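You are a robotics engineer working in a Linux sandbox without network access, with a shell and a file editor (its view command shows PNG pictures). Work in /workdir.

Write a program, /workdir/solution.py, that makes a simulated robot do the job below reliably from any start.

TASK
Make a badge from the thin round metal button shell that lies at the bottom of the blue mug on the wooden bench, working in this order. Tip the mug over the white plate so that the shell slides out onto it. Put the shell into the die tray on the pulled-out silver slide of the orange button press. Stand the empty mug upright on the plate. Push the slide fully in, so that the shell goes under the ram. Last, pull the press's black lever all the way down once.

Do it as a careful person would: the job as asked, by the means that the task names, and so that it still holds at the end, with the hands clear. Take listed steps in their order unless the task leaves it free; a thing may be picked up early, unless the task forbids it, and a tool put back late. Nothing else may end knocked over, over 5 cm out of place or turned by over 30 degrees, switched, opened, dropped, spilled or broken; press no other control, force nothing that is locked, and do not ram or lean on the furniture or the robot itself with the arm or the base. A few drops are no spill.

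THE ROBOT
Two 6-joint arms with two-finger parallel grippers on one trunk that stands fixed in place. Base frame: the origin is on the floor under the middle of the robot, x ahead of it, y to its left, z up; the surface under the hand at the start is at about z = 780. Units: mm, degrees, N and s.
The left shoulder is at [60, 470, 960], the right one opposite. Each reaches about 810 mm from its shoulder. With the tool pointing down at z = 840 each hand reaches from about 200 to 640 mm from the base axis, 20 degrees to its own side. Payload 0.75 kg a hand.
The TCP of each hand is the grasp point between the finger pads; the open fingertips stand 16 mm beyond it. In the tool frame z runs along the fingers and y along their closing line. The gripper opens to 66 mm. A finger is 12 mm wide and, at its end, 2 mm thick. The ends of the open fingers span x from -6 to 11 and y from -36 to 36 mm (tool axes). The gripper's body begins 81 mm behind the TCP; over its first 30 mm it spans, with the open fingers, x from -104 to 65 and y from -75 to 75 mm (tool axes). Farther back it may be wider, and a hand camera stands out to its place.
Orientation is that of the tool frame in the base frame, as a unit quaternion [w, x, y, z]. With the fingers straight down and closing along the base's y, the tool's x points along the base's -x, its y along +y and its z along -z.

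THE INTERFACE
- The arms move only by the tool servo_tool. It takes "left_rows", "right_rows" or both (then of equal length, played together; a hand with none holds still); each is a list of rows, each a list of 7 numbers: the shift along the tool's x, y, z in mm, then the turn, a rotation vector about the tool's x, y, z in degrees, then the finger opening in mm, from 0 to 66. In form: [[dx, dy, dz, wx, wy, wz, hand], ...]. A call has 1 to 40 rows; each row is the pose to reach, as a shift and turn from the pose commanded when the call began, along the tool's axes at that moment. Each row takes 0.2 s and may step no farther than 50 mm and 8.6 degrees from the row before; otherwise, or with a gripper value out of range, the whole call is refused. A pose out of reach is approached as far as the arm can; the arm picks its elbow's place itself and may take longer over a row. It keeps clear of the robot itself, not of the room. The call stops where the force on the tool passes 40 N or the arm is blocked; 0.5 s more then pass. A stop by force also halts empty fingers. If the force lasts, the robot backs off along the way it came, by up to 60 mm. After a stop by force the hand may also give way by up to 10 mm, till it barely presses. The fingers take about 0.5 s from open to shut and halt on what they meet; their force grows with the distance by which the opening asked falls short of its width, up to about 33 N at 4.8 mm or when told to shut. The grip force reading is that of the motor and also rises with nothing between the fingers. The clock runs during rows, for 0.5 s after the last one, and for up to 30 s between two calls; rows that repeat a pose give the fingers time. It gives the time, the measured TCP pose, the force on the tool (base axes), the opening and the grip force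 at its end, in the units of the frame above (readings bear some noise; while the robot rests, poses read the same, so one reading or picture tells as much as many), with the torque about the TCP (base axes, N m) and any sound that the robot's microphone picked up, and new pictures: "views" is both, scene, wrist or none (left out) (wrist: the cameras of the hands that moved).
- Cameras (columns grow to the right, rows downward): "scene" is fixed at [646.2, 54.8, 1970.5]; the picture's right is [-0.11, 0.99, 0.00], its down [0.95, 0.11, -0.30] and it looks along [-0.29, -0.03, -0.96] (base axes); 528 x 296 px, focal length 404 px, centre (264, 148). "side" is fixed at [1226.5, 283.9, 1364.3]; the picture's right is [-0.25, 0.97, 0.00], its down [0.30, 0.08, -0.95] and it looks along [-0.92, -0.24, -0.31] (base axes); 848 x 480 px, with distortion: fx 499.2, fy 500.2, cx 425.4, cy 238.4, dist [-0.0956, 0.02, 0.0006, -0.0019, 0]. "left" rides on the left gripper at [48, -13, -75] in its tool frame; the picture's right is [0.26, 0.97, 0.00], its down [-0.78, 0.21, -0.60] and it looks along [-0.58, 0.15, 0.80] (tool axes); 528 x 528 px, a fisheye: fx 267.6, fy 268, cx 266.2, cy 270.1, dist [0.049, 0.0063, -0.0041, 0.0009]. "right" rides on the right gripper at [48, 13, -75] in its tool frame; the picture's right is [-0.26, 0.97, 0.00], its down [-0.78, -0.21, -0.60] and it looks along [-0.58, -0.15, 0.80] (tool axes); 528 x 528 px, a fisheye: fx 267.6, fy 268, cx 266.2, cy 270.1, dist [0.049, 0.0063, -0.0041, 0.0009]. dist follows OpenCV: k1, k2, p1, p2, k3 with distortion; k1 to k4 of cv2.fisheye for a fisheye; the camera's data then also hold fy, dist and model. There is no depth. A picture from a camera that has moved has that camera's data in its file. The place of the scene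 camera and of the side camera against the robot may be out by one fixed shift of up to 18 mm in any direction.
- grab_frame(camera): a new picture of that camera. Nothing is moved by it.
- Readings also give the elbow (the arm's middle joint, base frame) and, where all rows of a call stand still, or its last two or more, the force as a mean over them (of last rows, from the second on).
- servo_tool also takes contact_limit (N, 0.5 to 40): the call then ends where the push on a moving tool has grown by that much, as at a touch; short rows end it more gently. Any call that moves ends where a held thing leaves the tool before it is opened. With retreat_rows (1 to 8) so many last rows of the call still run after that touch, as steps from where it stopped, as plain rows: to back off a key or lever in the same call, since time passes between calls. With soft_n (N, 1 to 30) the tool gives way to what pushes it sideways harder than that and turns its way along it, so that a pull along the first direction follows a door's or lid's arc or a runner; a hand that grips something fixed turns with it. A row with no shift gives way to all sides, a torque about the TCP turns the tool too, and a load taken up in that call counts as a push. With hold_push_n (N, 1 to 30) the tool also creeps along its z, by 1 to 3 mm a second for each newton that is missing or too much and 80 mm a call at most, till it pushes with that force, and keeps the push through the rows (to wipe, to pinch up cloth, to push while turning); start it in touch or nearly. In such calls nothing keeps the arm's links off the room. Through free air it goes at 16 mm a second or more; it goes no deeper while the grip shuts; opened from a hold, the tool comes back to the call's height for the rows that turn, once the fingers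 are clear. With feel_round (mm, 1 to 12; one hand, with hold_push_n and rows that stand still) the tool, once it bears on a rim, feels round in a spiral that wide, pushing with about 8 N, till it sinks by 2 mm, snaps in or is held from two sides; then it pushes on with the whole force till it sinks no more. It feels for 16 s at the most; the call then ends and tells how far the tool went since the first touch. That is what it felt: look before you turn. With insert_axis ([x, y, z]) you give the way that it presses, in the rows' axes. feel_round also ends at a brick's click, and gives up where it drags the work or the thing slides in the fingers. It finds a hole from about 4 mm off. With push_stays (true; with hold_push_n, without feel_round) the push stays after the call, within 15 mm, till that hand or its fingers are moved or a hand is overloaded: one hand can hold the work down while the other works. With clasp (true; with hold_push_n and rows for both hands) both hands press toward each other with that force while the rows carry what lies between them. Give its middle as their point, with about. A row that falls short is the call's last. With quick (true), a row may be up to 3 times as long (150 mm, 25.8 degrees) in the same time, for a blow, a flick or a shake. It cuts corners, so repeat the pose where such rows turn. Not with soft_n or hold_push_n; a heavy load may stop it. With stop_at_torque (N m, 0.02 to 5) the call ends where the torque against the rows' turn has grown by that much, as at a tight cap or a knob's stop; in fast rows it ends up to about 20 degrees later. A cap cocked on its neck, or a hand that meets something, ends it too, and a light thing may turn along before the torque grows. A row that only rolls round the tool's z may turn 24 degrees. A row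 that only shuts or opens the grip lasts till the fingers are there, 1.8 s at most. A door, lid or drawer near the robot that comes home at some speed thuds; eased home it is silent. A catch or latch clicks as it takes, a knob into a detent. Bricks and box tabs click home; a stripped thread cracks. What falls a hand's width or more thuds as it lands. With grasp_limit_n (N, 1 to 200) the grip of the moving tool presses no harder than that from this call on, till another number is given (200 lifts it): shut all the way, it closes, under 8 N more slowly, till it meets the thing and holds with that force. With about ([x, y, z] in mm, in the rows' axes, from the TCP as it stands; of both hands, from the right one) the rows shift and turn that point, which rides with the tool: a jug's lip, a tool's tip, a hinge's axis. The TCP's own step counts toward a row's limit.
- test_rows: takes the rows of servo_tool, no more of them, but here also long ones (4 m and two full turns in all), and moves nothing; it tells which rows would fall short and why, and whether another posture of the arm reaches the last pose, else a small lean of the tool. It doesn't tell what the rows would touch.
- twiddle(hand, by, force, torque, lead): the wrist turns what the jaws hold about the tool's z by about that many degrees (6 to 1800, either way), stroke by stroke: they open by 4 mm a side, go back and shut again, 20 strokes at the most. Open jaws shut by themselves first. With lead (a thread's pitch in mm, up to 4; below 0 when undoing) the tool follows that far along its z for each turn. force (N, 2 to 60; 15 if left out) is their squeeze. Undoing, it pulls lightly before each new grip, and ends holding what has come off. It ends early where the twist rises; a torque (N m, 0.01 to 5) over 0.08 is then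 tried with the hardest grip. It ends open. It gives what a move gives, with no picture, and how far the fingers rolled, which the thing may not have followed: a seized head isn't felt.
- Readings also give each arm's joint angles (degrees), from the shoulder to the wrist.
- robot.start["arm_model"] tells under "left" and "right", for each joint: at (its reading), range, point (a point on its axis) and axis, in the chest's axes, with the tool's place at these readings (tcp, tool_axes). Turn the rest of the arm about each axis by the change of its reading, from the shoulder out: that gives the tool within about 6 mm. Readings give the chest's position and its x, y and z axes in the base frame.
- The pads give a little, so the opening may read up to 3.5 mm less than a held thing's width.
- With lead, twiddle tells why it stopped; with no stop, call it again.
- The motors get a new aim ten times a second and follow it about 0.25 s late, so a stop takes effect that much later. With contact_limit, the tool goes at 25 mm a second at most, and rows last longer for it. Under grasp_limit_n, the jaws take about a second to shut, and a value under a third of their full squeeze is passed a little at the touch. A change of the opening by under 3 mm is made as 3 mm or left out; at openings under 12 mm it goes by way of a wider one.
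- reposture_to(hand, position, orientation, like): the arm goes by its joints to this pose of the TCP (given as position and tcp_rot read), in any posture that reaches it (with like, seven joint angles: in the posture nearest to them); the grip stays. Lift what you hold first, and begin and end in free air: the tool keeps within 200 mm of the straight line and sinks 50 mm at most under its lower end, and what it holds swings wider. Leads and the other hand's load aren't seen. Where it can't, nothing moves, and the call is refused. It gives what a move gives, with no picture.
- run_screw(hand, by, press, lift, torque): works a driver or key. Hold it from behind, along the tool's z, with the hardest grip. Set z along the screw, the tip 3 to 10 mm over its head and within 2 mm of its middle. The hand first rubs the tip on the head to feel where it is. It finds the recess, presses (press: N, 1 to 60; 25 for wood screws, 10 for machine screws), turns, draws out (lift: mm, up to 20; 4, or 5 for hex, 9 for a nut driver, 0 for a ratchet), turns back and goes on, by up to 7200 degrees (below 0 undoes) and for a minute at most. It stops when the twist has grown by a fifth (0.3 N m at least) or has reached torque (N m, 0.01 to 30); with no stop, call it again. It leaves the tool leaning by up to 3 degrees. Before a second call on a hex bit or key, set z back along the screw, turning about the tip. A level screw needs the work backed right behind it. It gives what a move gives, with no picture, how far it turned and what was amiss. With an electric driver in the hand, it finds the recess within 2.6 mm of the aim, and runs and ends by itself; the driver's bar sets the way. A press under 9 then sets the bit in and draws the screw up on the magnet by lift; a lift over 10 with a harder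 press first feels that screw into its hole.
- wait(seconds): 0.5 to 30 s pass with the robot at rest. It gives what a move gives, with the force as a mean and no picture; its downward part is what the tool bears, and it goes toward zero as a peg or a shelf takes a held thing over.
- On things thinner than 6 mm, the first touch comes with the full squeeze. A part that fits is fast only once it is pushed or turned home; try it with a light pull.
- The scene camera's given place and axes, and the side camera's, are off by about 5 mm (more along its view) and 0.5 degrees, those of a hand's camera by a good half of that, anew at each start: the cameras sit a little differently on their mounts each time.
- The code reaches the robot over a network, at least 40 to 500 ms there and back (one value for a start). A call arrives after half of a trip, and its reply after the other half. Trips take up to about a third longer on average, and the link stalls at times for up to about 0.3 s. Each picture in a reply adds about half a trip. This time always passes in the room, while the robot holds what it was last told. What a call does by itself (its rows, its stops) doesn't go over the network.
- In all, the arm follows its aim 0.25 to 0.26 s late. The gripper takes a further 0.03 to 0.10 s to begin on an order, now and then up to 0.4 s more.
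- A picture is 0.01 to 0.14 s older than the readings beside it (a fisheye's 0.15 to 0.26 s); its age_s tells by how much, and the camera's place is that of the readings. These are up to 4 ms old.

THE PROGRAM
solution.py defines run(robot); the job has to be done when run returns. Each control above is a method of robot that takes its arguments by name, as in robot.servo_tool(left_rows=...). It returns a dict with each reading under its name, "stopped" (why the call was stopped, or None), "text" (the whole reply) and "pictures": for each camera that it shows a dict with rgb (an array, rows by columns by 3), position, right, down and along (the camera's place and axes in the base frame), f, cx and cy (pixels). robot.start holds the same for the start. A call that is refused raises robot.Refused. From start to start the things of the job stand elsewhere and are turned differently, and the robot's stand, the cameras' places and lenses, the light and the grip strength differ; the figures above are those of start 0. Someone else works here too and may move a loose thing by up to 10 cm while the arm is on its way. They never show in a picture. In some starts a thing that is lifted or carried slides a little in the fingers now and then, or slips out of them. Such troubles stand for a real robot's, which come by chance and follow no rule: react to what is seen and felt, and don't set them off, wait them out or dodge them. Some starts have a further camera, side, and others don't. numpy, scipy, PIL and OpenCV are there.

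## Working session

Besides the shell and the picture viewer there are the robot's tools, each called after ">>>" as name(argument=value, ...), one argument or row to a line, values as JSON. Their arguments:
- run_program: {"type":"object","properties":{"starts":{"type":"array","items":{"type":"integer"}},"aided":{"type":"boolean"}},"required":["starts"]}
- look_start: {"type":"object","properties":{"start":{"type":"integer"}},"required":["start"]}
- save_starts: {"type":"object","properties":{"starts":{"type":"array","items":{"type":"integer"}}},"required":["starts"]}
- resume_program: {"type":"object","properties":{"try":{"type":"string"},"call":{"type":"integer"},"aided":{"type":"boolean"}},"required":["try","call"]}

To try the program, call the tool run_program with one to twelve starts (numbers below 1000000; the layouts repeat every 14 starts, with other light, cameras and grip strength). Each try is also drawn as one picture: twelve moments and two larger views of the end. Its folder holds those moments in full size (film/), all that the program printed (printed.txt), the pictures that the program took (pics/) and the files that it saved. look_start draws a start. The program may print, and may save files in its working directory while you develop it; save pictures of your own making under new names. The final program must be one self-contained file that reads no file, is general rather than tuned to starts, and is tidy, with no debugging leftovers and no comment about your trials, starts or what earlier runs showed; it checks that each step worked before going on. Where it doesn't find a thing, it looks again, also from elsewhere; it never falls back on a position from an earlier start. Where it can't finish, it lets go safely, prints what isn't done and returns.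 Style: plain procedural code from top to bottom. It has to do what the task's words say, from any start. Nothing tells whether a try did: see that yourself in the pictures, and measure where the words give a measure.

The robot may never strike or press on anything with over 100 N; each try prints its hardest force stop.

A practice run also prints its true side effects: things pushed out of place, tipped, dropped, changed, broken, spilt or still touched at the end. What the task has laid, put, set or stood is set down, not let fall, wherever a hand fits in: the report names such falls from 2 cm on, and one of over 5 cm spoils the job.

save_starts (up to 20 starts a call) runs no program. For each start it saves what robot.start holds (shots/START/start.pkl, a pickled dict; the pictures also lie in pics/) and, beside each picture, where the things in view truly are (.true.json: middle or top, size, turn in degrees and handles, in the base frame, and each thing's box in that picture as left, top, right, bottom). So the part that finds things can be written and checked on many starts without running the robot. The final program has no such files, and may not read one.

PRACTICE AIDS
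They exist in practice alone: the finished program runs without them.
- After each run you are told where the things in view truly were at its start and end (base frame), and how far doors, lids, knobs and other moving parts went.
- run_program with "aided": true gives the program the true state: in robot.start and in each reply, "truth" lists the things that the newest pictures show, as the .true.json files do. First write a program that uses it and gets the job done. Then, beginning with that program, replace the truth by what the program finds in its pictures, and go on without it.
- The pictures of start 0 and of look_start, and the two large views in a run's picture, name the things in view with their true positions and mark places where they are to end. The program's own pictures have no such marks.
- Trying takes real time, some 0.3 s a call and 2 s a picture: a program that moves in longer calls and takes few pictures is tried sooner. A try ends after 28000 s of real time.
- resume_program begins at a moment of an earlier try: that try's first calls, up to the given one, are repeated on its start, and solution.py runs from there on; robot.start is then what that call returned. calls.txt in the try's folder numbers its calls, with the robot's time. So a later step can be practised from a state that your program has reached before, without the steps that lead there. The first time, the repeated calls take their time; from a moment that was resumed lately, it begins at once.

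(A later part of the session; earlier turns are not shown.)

View /workdir/m.png

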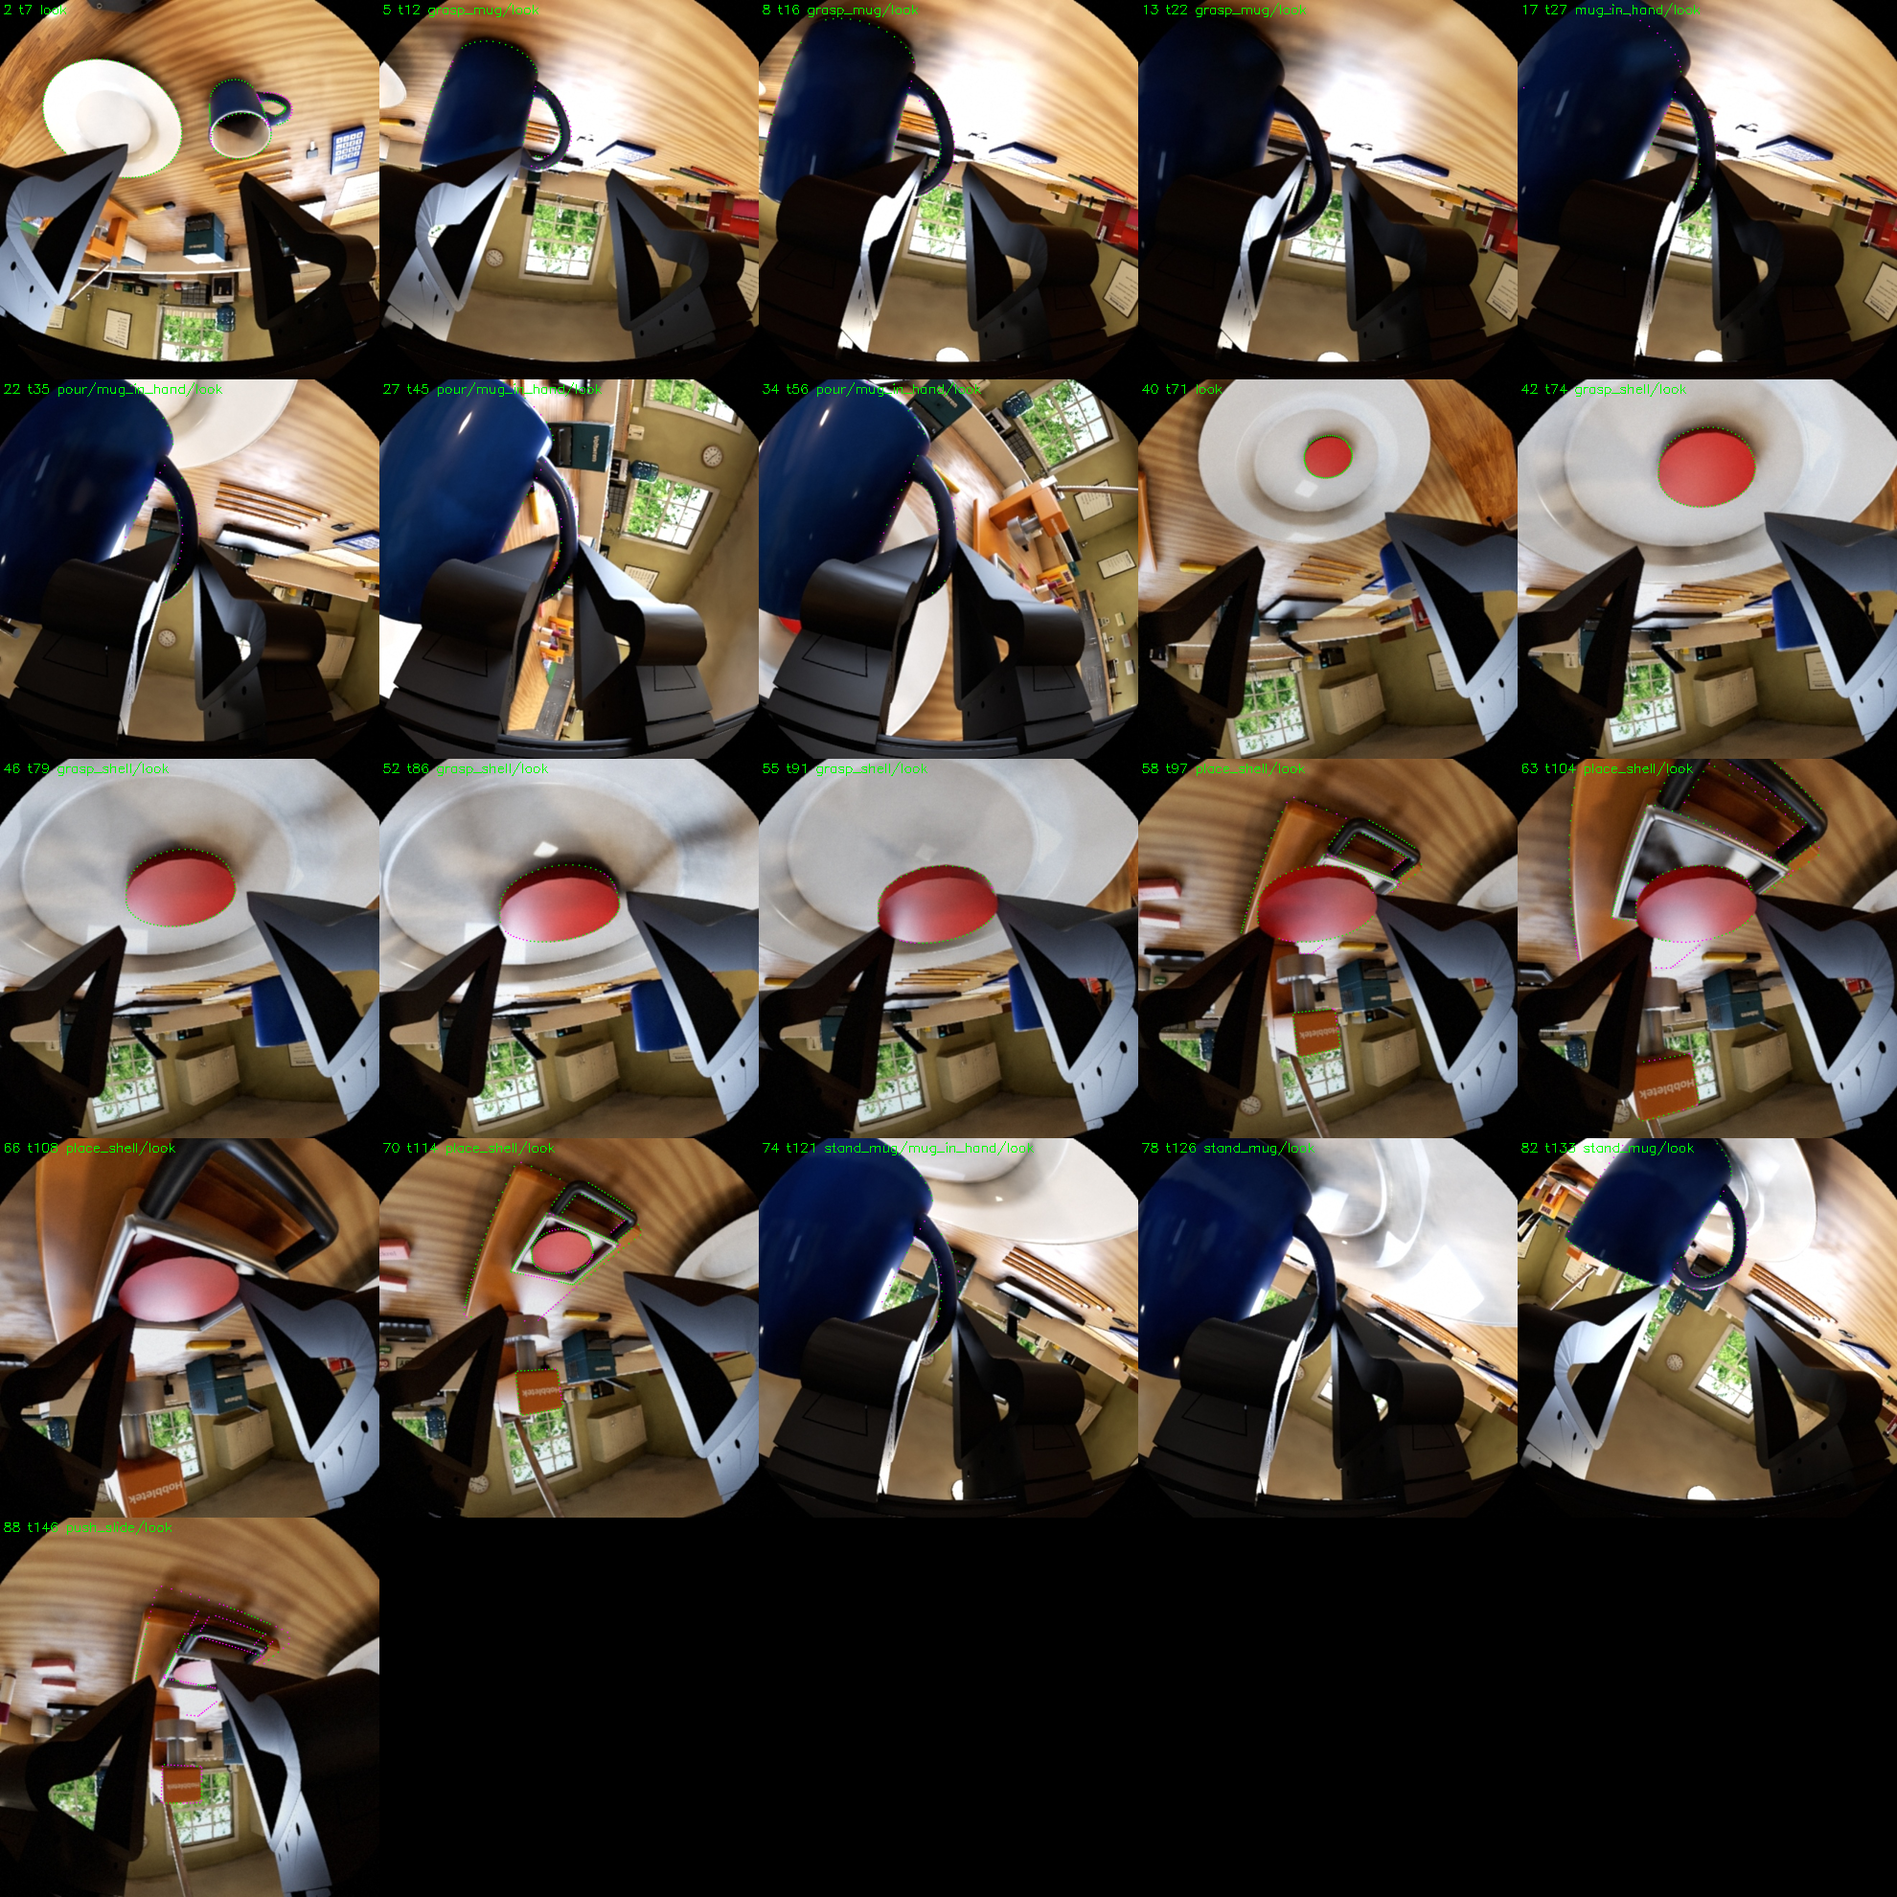

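```bash
cd /workdir; ls; ls src dev runs; cat mk.sh; wc -l src/*; cat src/a_geo.py src/b_vis.py src/c_shapes.py
```

```text
dev
m.png
m2.png
m_scene.png
m_side.png
mk.sh
mont.py
pics
runs
shots
solution.py
src
start0
summ.py
dev:
a1.py
a2.py
a3.py
a4.py
a5.py
a6.py
a7.py
b1.py
b2.py
b3.pkl
b3.py
b4.py
base.py
c1.py
c2.py
c3.py
c4.py
c5.py
c6.py
c7.py
c8.py
c9.py
cam.py
e1.py
e2.py
e3.py
e4.py
e5.py
fit.py
ik.py
t.py
tools.py

runs:
002_start0
003_start0
004_start0
005_start0
006_start0
007_start0

src:
a_geo.py
b_vis.py
c_shapes.py
d_fit.py
e_eye.py
f_arm.py
g_find.py
h_job.py
z_dbg.py
cd /workdir/src; if [ "$1" = final ]; then cat [a-y]_*.py > ../solution.py; else cat [a-z]_*.py $2 > ../solution.py; fi; cd ..; python -c "import ast;ast.parse(open('solution.py').read())"; wc -l solution.py
   81 src/a_geo.py
   77 src/b_vis.py
   72 src/c_shapes.py
   86 src/d_fit.py
   32 src/e_eye.py
  132 src/f_arm.py
   55 src/g_find.py
  219 src/h_job.py
   58 src/z_dbg.py
  812 total
"""Make a badge: tip the shell out of the mug onto the plate, put it into the press's die tray,
stand the mug on the plate, push the slide in and pull the lever.

A pose is a pair (position in mm, rotation matrix). The arms' readings are some degrees off, so
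every thing is measured with the camera of the hand that works on it, shortly before it is touched.
"""
import cv2
import numpy as np
from scipy.interpolate import CubicSpline
from scipy.ndimage import map_coordinates
from scipy.optimize import least_squares
from scipy.spatial.transform import Rotation

BENCH = 780.0
UP = np.array([0.0, 0.0, 1.0])


# ---------------------------------------------------------------- poses

def turn(vector):
    return Rotation.from_rotvec(np.radians(vector)).as_matrix()


def turn_vector(R):
    return np.degrees(Rotation.from_matrix(R).as_rotvec())


def unit(v):
    return v / (np.linalg.norm(v, axis=-1, keepdims=True) + 1e-12)


def heading(v):
    return np.degrees(np.arctan2(v[1], v[0]))


def angle(a, b):
    return np.degrees(np.arccos(np.clip(unit(a) @ unit(b), -1, 1)))


def aim(azimuth, tilt, roll=0.0):
    """Tool axes with the fingers tilted from straight down toward an azimuth."""
    return turn([0, 0, azimuth]) @ turn([0, 180 - tilt, 0]) @ turn([0, 0, roll])


def compose(a, b):
    return a[0] + a[1] @ b[0], a[1] @ b[1]


def invert(a):
    return -a[1].T @ a[0], a[1].T


def tool_pose(reply, hand):
    return np.array(reply[hand + '_position'], float), Rotation.from_quat(np.roll(reply[hand + '_tcp_rot'], -1)).as_matrix()


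# ---------------------------------------------------------------- cameras

def camera_pose(pic):
    U, _, Vt = np.linalg.svd(np.column_stack([pic['right'], pic['down'], pic['along']]))
    return np.array(pic['position'], float), U @ Vt


def to_pixels(pic, Q):
    """Pixels of points that are given in the camera's axes."""
    k = pic.get('dist')
    if pic.get('model') == 'fisheye':
        r = np.hypot(Q[..., 0], Q[..., 1]) + 1e-9
        t = np.arctan2(r, Q[..., 2])
        s = t * (1 + k[0] * t**2 + k[1] * t**4 + k[2] * t**6 + k[3] * t**8) / r
        x, y = Q[..., 0] * s, Q[..., 1] * s
        x = np.where(t < 1.5, x, 9)
    else:
        depth = np.maximum(Q[..., 2], 1)
        x, y = Q[..., 0] / depth, Q[..., 1] / depth
        if k is not None:
            r2 = x * x + y * y
            s = 1 + k[0] * r2 + k[1] * r2**2 + k[4] * r2**3
            x, y = x * s + 2 * k[2] * x * y + k[3] * (r2 + 2 * x * x), y * s + k[2] * (r2 + 2 * y * y) + 2 * k[3] * x * y
    return np.stack([pic['f'] * x + pic['cx'], pic.get('fy', pic['f']) * y + pic['cy']], axis=-1)


BLUE, ORANGE, RED, DARK, PALE = range(5)


def make_view(pic):
    """A picture with its camera's pose, its colour planes and a mask of where things can show."""
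    r, g, b = cv2.GaussianBlur(pic['rgb'].astype(np.float32), (0, 0), 0.8).transpose(2, 0, 1) + 12
    blue = (b - r) / (b + r)
    planes = np.array([blue, -blue, 1.5 * (r - g) / (r + g), -np.sqrt(r) / 12, np.sqrt(b) / 12])
    free = np.zeros(r.shape, np.uint8)
    free[3:-3, 3:-3] = 1
    if pic.get('model') == 'fisheye':
        rows, columns = np.indices(r.shape)
        free[np.hypot(columns - pic['cx'], rows - pic['cy']) > 1.12 * pic['f']] = 0
    return dict(pic, eye=camera_pose(pic), planes=planes, free=free)


def sample(view, plane, uv):
    return map_coordinates(view['planes'], [np.broadcast_to(plane, uv.shape[:-1]), uv[..., 1], uv[..., 0]], order=1, mode='nearest')


def in_sight(view, uv):
    rows, columns = view['free'].shape
    return view['free'][np.clip(uv[..., 1], 0, rows - 1).astype(int), np.clip(uv[..., 0], 0, columns - 1).astype(int)] > 0


# ---------------------------------------------------------------- outlines
# An outline is (points, tangents, planes): at each point its colour plane falls toward the outside.

def stroke(points, plane, spacing):
    """The outline along a chain of points."""
    points = np.asarray(points, float)
    run = np.r_[0, np.cumsum(np.linalg.norm(np.diff(points, axis=0), axis=1))]
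    at = np.linspace(0, run[-1], 2 * max(1, round(run[-1] / spacing)) + 1)[1::2]
    i = np.searchsorted(run, at) - 1
    T = unit(points[i + 1] - points[i])
    return points[i] + T * (at - run[i])[:, None], T, np.full(len(at), plane)


def join(outlines):
    return tuple(np.concatenate(column) for column in zip(*outlines))


def ring(radius, z, start=0.0, end=2 * np.pi, n=49):
    a = np.linspace(start, end, n)
    return np.column_stack([radius * np.cos(a), radius * np.sin(a), np.full(n, float(z))])


def block(x0, x1, half_width, z0, z1):
    return np.array([[x, y, z] for x in (x0, x1) for y in (-half_width, half_width) for z in (z0, z1)], float)


def rod(a, b, radius):
    along = unit(np.subtract(b, a))
    across = ring(radius, 0, n=25)[:, :2] @ [np.cross(along, UP), UP]
    return np.vstack([a + across, b + across])


def silhouettes(parts, eye):
    """The outline of convex parts (corners, plane, spacing), each of which hides those after it."""
    outlines, covers = [], []
    for corners, plane, spacing in parts:
        z = unit(corners.mean(0) - eye)
        x = unit(np.cross(z, [0.3, 0.5, 0.1]))
        axes = np.column_stack([x, np.cross(z, x), z])
        Q = (corners - eye) @ axes
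        order = cv2.convexHull((1000 * Q[:, :2] / np.maximum(Q[:, 2:], 1)).astype(np.float32), returnPoints=False)[:, 0]
        loop = corners[np.r_[order, order[0]]]
        if spacing:
            P, T, K = stroke(loop, plane, spacing)
            clear = np.ones(len(P), bool)
            for normals in covers:
                clear &= ((P - eye) @ normals.T).min(1) < -1.5
            outlines.append((P[clear], T[clear], K[clear]))
        covers.append(unit(np.cross(loop[:-1] - eye, loop[1:] - eye)))
    return join(outlines)


# ---------------------------------------------------------------- the things' shapes, as seen from an eye
# Mug: origin under its foot, x toward the handle. Plate: origin under its middle. Shell: origin in its middle.
# Press: origin on the floor of the pulled-out die tray, x the way the slide goes in.

MUG_RADIUS, MUG_HEIGHT = 39.0, 95.0
MUG_HANDLE = CubicSpline(range(8), [[41, 0, 17], [56, 0, 24], [66, 0, 35], [72, 0, 49], [73, 0, 61], [68, 0, 73], [58, 0, 80], [47, 0, 79]])
PLATE_RADIUS, PLATE_HEIGHT, PLATE_FLOOR = 134.0, 24.0, 6.0
SHELL_RADIUS, SHELL_HEIGHT = 28.0, 7.0
TRAY_HEIGHT, SLIDE_TRAVEL = 27.0, 100.0
SLIDE_BAR = np.array([-63.0, 0.0, 4.0])
LEVER_BAR, LEVER_PIVOT, LEVER_TRAVEL = np.array([48.0, 0.0, 298.0]), np.array([170.0, 0.0, 153.0]), 48.0


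def mug_shape(eye):
    middle = np.arctan2(eye[1], eye[0])
    half = np.arccos(min(0.95, MUG_RADIUS / np.hypot(eye[0], eye[1])))
    left, right = ring(MUG_RADIUS, 0, middle - half, middle + half, 2)
    outlines = [stroke(chain, BLUE, 5) for chain in (
        ring(MUG_RADIUS - 1, 1.5, middle + 0.85 * half, middle - 0.85 * half), [left + 8 * UP, left + 92 * UP],
        ring(MUG_RADIUS - 0.3, MUG_HEIGHT - 1, middle - half, middle + half), [right + 92 * UP, right + 8 * UP])]
    if eye[2] > MUG_HEIGHT + 20:
        outlines.append(stroke(ring(MUG_RADIUS, MUG_HEIGHT - 1, middle - half, middle + half - 2 * np.pi), BLUE, 5))
    u = np.linspace(0.5, 6.7, 22)
    P, T = MUG_HANDLE(u), unit(MUG_HANDLE(u, 1))
    outward, across = np.cross([0, 1.0, 0], T), unit(np.cross(T, P - eye))
    a, b = 4.3 * (across * outward).sum(1), 6.7 * across[:, 1]
    side = (4.3 * a[:, None] * outward + np.outer(6.7 * b, [0, 1, 0])) / np.hypot(a, b)[:, None]
    P, T = np.vstack([P + side, P - side]), np.vstack([T, -T])
    ray = P[:, None] + unit(P - eye)[:, None] * np.linspace(-150, 150, 61)[:, None]
    clear = ~((np.hypot(ray[..., 0], ray[..., 1]) < MUG_RADIUS + 2) & (np.abs(ray[..., 2] - MUG_HEIGHT / 2) < MUG_HEIGHT / 2 + 2)).any(1)
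    return join(outlines + [(P[clear], T[clear], np.full(clear.sum(), BLUE))])


def filled_mug_shape(eye):
    """From high above, the shell shows red behind the near half of the rim."""
    middle = np.arctan2(eye[1], eye[0])
    return join([mug_shape(eye), stroke(ring(MUG_RADIUS - 6, MUG_HEIGHT, middle + 1.5, middle - 1.5), RED, 2)])


def plate_shape(eye):
    return stroke(ring(PLATE_RADIUS, PLATE_HEIGHT, 2 * np.pi, 0, 97), PALE, 8)


def shell_shape(eye):
    return silhouettes([(np.vstack([ring(SHELL_RADIUS - 0.3, z * SHELL_HEIGHT / 2) for z in (-1, 1)]), RED, 2.5)], eye)


def lever_bar(pulled):
    return LEVER_PIVOT + turn([0, -pulled, 0]) @ (LEVER_BAR - LEVER_PIVOT)


def press_shape(eye, pushed=0.0, pulled=0.0):
    slid, bar = np.array([pushed, 0, 0]), lever_bar(pulled)
    loop = np.array([[-38, -29.7, 4], [-57, -29.7, 4], [-61.3, -28, 4], [-63, -23.7, 4]]) + slid
    loop = np.vstack([loop, loop[::-1] * [1, -1, 1]])
    outlines = [silhouettes([
        (rod(bar - [0, 44, 0], bar + [0, 44, 0], 9.5), DARK, 5),
        (block(74.6, 74.6, 24.1, 97, 140.5), ORANGE, 4),
        (block(74.6, 193, 24.1, 97, 140.5), ORANGE, 0),
        (np.vstack([ring(30, 45), ring(30, 65)]) + [100, 0, 0], PALE, 0),
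        (block(-37, 37, 37, 9.5, 9.5) + slid, PALE, 3),
        (block(160, 193, 24.1, -9.5, 97), ORANGE, 0),
        *[(rod(a, b, 4.5), DARK, 0) for a, b in zip(loop, loop[1:])],
        (block(-50.5, 193, 65.4, -22.5, -9.5), ORANGE, 8)], eye)]
    for a, b in (loop[:2], loop[3:5], loop[6:]):
        side = 4.5 * unit(np.cross(b - a, a - eye))
        for chain in ([a + side, b + side], [b - side, a - side]):
            inner = np.linalg.norm(chain[0] + chain[1] - 2 * loop.mean(0)) < np.linalg.norm(a + b - 2 * loop.mean(0))
            outlines.append(stroke(chain, BLUE if inner else DARK, 3))
    return join(outlines)
```

```bash
cd /workdir; cat src/d_fit.py src/e_eye.py src/f_arm.py
```

```text
# ---------------------------------------------------------------- fitting outlines to pictures

def outline_pixels(view, Q, T):
    """Pixels and outward normals of an outline that is given in the camera's axes."""
    uv = to_pixels(view, Q)
    t = unit(to_pixels(view, Q + 0.2 * T) - uv)
    return uv, np.stack([t[..., 1], -t[..., 0]], axis=-1)


def find_edges(view, planes, uv, normals, reach):
    """Offset and size of the steepest fall along each normal."""
    s = np.arange(-reach - 1, reach + 1.01, 0.5)
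    values = sample(view, planes[:, None], uv[:, None] + normals[:, None] * s[:, None])
    fall, s = values[:, :-4] - values[:, 4:], s[2:-2]
    k = np.clip(np.argmax(fall * np.exp(-0.5 * (s / reach)**2), axis=1), 1, len(s) - 2)
    a, b, c = (fall[np.arange(len(uv)), k + i] for i in (-1, 0, 1))
    return s[k] + 0.25 * np.clip((a - c) / np.minimum(a - 2 * b + c, -1e-9), -2, 2), b


def fit(view, shape, guess, spread, reaches, pivot=None):
    """The pose near a guess at which a shape lies on the picture's edges, and the share of it that does.
    spread is the expected error: three shifts, and three turns about the pivot."""
    pivot = guess[0] if pivot is None else pivot
    to_camera = invert(view['eye'])
    x, spread = np.zeros(6), np.array(spread, float)

    def posed(y):
        E = turn(y[3:])
        return pivot + E @ (guess[0] - pivot + y[:3]), E @ guess[1]

    for reach in (*reaches, None):
        p, R = compose(to_camera, posed(x))
        P, T, K = shape(-R.T @ p)
        uv, normals = outline_pixels(view, P @ R.T + p, T @ R.T)
        offset, size = find_edges(view, K, uv, normals, reach or 3)
        seen = in_sight(view, uv)
        good = seen & (size > 0.05)
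        if good.sum() < 10:
            return guess, 0.0
        if reach is None:
            return posed(x), (good & (np.abs(offset) < 1.5)).sum() / max(seen.sum(), 0.4 * len(uv))
        P, edges, normals = P[good], (uv + normals * offset[:, None])[good], normals[good]

        def misfit(y):
            p, R = compose(to_camera, posed(y))
            d = ((to_pixels(view, P @ R.T + p) - edges) * normals).sum(1) / max(0.5, reach / 5)
            return np.r_[np.sign(d) * np.sqrt(np.log1p(d * d)), y / spread]

        x = least_squares(misfit, x, x_scale=spread, max_nfev=15).x


def contrast(view, shape, pose, shifts, width):
    """How well a shape stands out when it is moved from a pose by each of the shifts."""
    p, R = compose(invert(view['eye']), pose)
    P, T, K = shape(-R.T @ p)
    uv, normals = outline_pixels(view, P @ R.T + p + (shifts @ view['eye'][1])[:, None], T @ R.T)
    fall = sample(view, K, uv - width * normals) - sample(view, K, uv + width * normals)
    seen = in_sight(view, uv)
    return (np.clip(fall, -0.3, 0.3) * seen).sum(1) / np.maximum(seen.sum(1), 0.7 * len(P)) / 0.3


def level_grid(n):
    return np.array([[x, y, 0.0] for x in range(-n, n + 1) for y in range(-n, n + 1)])


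def search(view, shape, guess, radius, slack, yaws):
    """The pose within a radius of a guess, at its height, where a shape stands out best; and how well.
    slack is how many mm its edges may be off."""
    scale = view['f'] / np.linalg.norm(guess[0] - view['eye'][0])
    width = max(2.5, slack * scale)
    step = 0.8 * width / scale
    tile, found = step * level_grid(4), []
    for middle in 9 * step * level_grid(int(radius / step / 9 + 0.5)):
        if np.linalg.norm(middle) < radius + 6 * step:
            scores = contrast(view, shape, (guess[0] + middle, guess[1]), tile, width)
            found.append((scores.max(), guess[0] + middle + tile[scores.argmax()]))
    best, tile = (guess, -1.0), step / 2 * level_grid(3)
    for _, p in sorted(found, key=lambda entry: -entry[0])[:5]:
        for yaw in yaws:
            R = guess[1] @ turn([0, 0, yaw])
            scores = contrast(view, shape, (p, R), tile, width)
            if scores.max() > best[1]:
                best = (p + tile[scores.argmax()], R), scores.max()
    return best


def finger_shape(gap):
    outlines = []
    for side in (-1, 1):
        chains = ([[-17.55, 4.3, -29.4], [-1.35, 0, 15.6], [7.8, 0, 15.6]], [[7.8, 3, 15.6], [12.9, 13.7, -9.4]])
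        outlines += [stroke(((np.array(chain) + [0, gap / 2, 0]) * [1, side, 1])[::side], DARK, 2.5) for chain in chains]
    return join(outlines)


def camera_mount(reply, hand):
    """The pose of a hand's camera on its tool, measured from the fingers in its picture."""
    view, tool = make_view(reply['pictures'][hand]), tool_pose(reply, hand)
    fingers = finger_shape(reply[hand + '_finger_gap'])
    grid = np.arange(-15, 15.1, 1.5)
    shifts = np.array(np.meshgrid(grid, grid, grid)).reshape(3, -1).T
    best = shifts[contrast(view, lambda eye: fingers, tool, shifts, 3).argmax()]
    seen, match = fit(view, lambda eye: fingers, (tool[0] + best, tool[1]), [5, 5, 5, 0.25, 0.25, 0.25], (6, 3, 2), view['eye'][0])
    return compose(invert(seen), view['eye']), match


def hand_view(reply, hand, mount):
    """A hand's picture from the measured mount, with the fingers masked out."""
    view, tool = make_view(reply['pictures'][hand]), tool_pose(reply, hand)
    view.update(eye=compose(tool, mount), tool=tool)
    finger = [[-36, 8, -80], [-1.35, 0, 15.6], [7.8, 0, 15.6], [7.8, 3, 15.6], [15, 18, -20], [27, 27, -32], [30, 50, -55], [0, 60, -80], [-36, 8, -80]]
    edge = np.vstack([np.linspace(a, b, 8) for a, b in zip(finger, finger[1:])]) + [0, reply[hand + '_finger_gap'] / 2, 0]
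    for side in (-1, 1):
        uv = to_pixels(view, (edge * [1, side, 1] - mount[0]) @ mount[1]).round().astype(np.int32)
        cv2.fillPoly(view['free'], [uv], 0)
        cv2.polylines(view['free'], [uv], True, 0, 7)
    return view


# ---------------------------------------------------------------- moving the arms
# Each soft joint trails its command by a lead that depends on the way it turns. The leads are
# learned from the readings as the arm moves, and added to every command.

JOINTS = [0, 1, 3, 4, 5, 6]
FIRST_LEADS = [[-0.2, -1.7, -0.55, -0.4, -0.35, -0.5], [0.2, 0.3, 0.55, 0.4, 0.35, 0.5]]


class Unfinished(Exception):
    """A step can't be done."""


def make_arm(robot, hand):
    start = robot.start
    model = {key: np.array(value, float) for key, value in start['arm_model'][hand].items()}
    arm = dict(robot=robot, hand=hand, model=model, limits=model['range'][JOINTS].T, leads=np.array(FIRST_LEADS),
               chest=(np.array(start['chest position'], float), np.array(start['chest axes'], float).T),
               grip=start[hand + '_finger_gap'], mount=camera_mount(start, hand)[0])
    arm['limits'][0, 2] = 16
    take_readings(arm, start)
    arm['command'] = arm['pose']
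    return arm


def forward(arm, q):
    """The tool's pose at joint angles q, and how it changes with them."""
    model, frame, lines = arm['model'], arm['chest'], []
    for j, reading in zip(JOINTS, q):
        point, axis = model['point'][j], unit(model['axis'][j])
        lines.append((frame[0] + frame[1] @ point, frame[1] @ axis))
        E = turn(axis * (reading - model['at'][j]))
        frame = compose(frame, (point - E @ point, E))
    p, R = compose(frame, (model['tcp'], Rotation.from_matrix(model['tool_axes'].T).as_matrix()))
    points, axes = np.array(lines).transpose(1, 0, 2)
    return (p, R), np.vstack([np.radians(np.cross(axes, p - points)).T, 3 * axes.T])


def inverse(arm, q, pose):
    """The joint angles near q for a pose, and by how many mm they miss it."""
    for _ in range(25):
        (p, R), J = forward(arm, q)
        error = np.r_[pose[0] - p, 3 * turn_vector(pose[1] @ R.T)]
        if np.linalg.norm(error) < 0.02:
            break
        step = np.linalg.solve(J.T @ J + 0.003 * np.eye(6), J.T @ error)
        q = np.clip(q + step * min(1, 12 / np.abs(step).max()), *arm['limits'])
    return q, np.linalg.norm(error)


def take_readings(arm, reply):
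    hand = arm['hand']
    arm['pose'], arm['gap'] = tool_pose(reply, hand), reply[hand + '_finger_gap']
    arm['q'] = inverse(arm, np.array(reply[hand + '_joint angles'], float)[JOINTS], arm['pose'])[0]


def between(a, b, step, swing=6.0):
    """Poses on the straight way from a to b."""
    w = turn_vector(a[1].T @ b[1])
    n = int(max(1, np.ceil(np.linalg.norm(b[0] - a[0]) / step), np.ceil(np.linalg.norm(w) / swing)))
    return [(a[0] + (b[0] - a[0]) * k / n, a[1] @ turn(w * k / n)) for k in range(1, n + 1)]


def send(arm, commands, picture=False, **options):
    """Play commanded poses. Gives the last reply."""
    commands = [pose for a, b in zip([arm['command']] + commands, commands) for pose in between(a, b, 45, 8)]
    while True:
        part, commands = commands[:40], commands[40:]
        steps = [compose(invert(arm['command']), pose) for pose in part]
        rows = [[*p.tolist(), *turn_vector(R).tolist(), float(arm['grip'])] for p, R in steps]
        reply = arm['robot'].servo_tool(**{arm['hand'] + '_rows': rows}, views='wrist' if picture else 'none', **options)
        take_readings(arm, reply)
        arm['command'] = arm['pose'] if reply['stopped'] else part[-1]
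        if reply['stopped'] or not commands:
            return reply


def follow(arm, poses, touching=False):
    """Lead the tool through poses. Gives why it was stopped, if it was."""
    q, lead = arm['q'], inverse(arm, arm['q'], arm['command'])[0] - arm['q']
    way, commands = np.zeros(6), []
    for pose in poses:
        ahead = inverse(arm, q, pose)[0]
        way = np.where(np.abs(ahead - q) > 0.04, np.sign(ahead - q), way)
        q, lead = ahead, np.where(way > 0, arm['leads'][1], np.where(way < 0, arm['leads'][0], lead))
        commands.append(forward(arm, np.clip(q + lead, *arm['limits']))[0])
    stopped = send(arm, commands + commands[-1:])['stopped']
    if not stopped and not touching:
        lead = np.clip(inverse(arm, arm['q'], arm['command'])[0] - arm['q'], np.array(FIRST_LEADS[0]) - 2.5, np.array(FIRST_LEADS[1]) + 1.5)
        down, up = arm['leads']
        arm['leads'] = np.array([np.where(way < 0, lead, np.minimum(down, lead)), np.where(way > 0, lead, np.maximum(up, lead))])
    return stopped


def miss(arm, pose):
    return np.linalg.norm(pose[0] - arm['pose'][0]) + 1.5 * np.linalg.norm(turn_vector(pose[1] @ arm['pose'][1].T))


def move(arm, pose, step=30.0, within=12.0):
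    """Go straight to a pose through free air, till the readings are within so many mm of it."""
    for _ in range(4):
        if follow(arm, between(arm['pose'], pose, step)):
            return False
        if miss(arm, pose) < within:
            break
    return miss(arm, pose) < within + 6


def relax(arm):
    """Command the pose that the tool is in, so that it presses on nothing."""
    send(arm, [forward(arm, arm['q'] + arm['leads'].mean(0))[0]])


def set_grip(arm, opening, **options):
    arm['grip'] = opening
    send(arm, [arm['command']] * 2, **options)


def look(arm):
    return hand_view(send(arm, [arm['command']], picture=True), arm['hand'], arm['mount'])


def strain(arm, poses):
    """How far the arm would fall short of a chain of poses, or come too near a joint's limit."""
    q, last, worst = arm['q'], arm['pose'], 0.0
    for goal in poses:
        for pose in between(last, goal, 60, 15):
            q, short = inverse(arm, q, pose)
        last = goal
        worst = max(worst, short + max(0, 8 - np.abs(q - arm['limits']).min()))
    return worst
```

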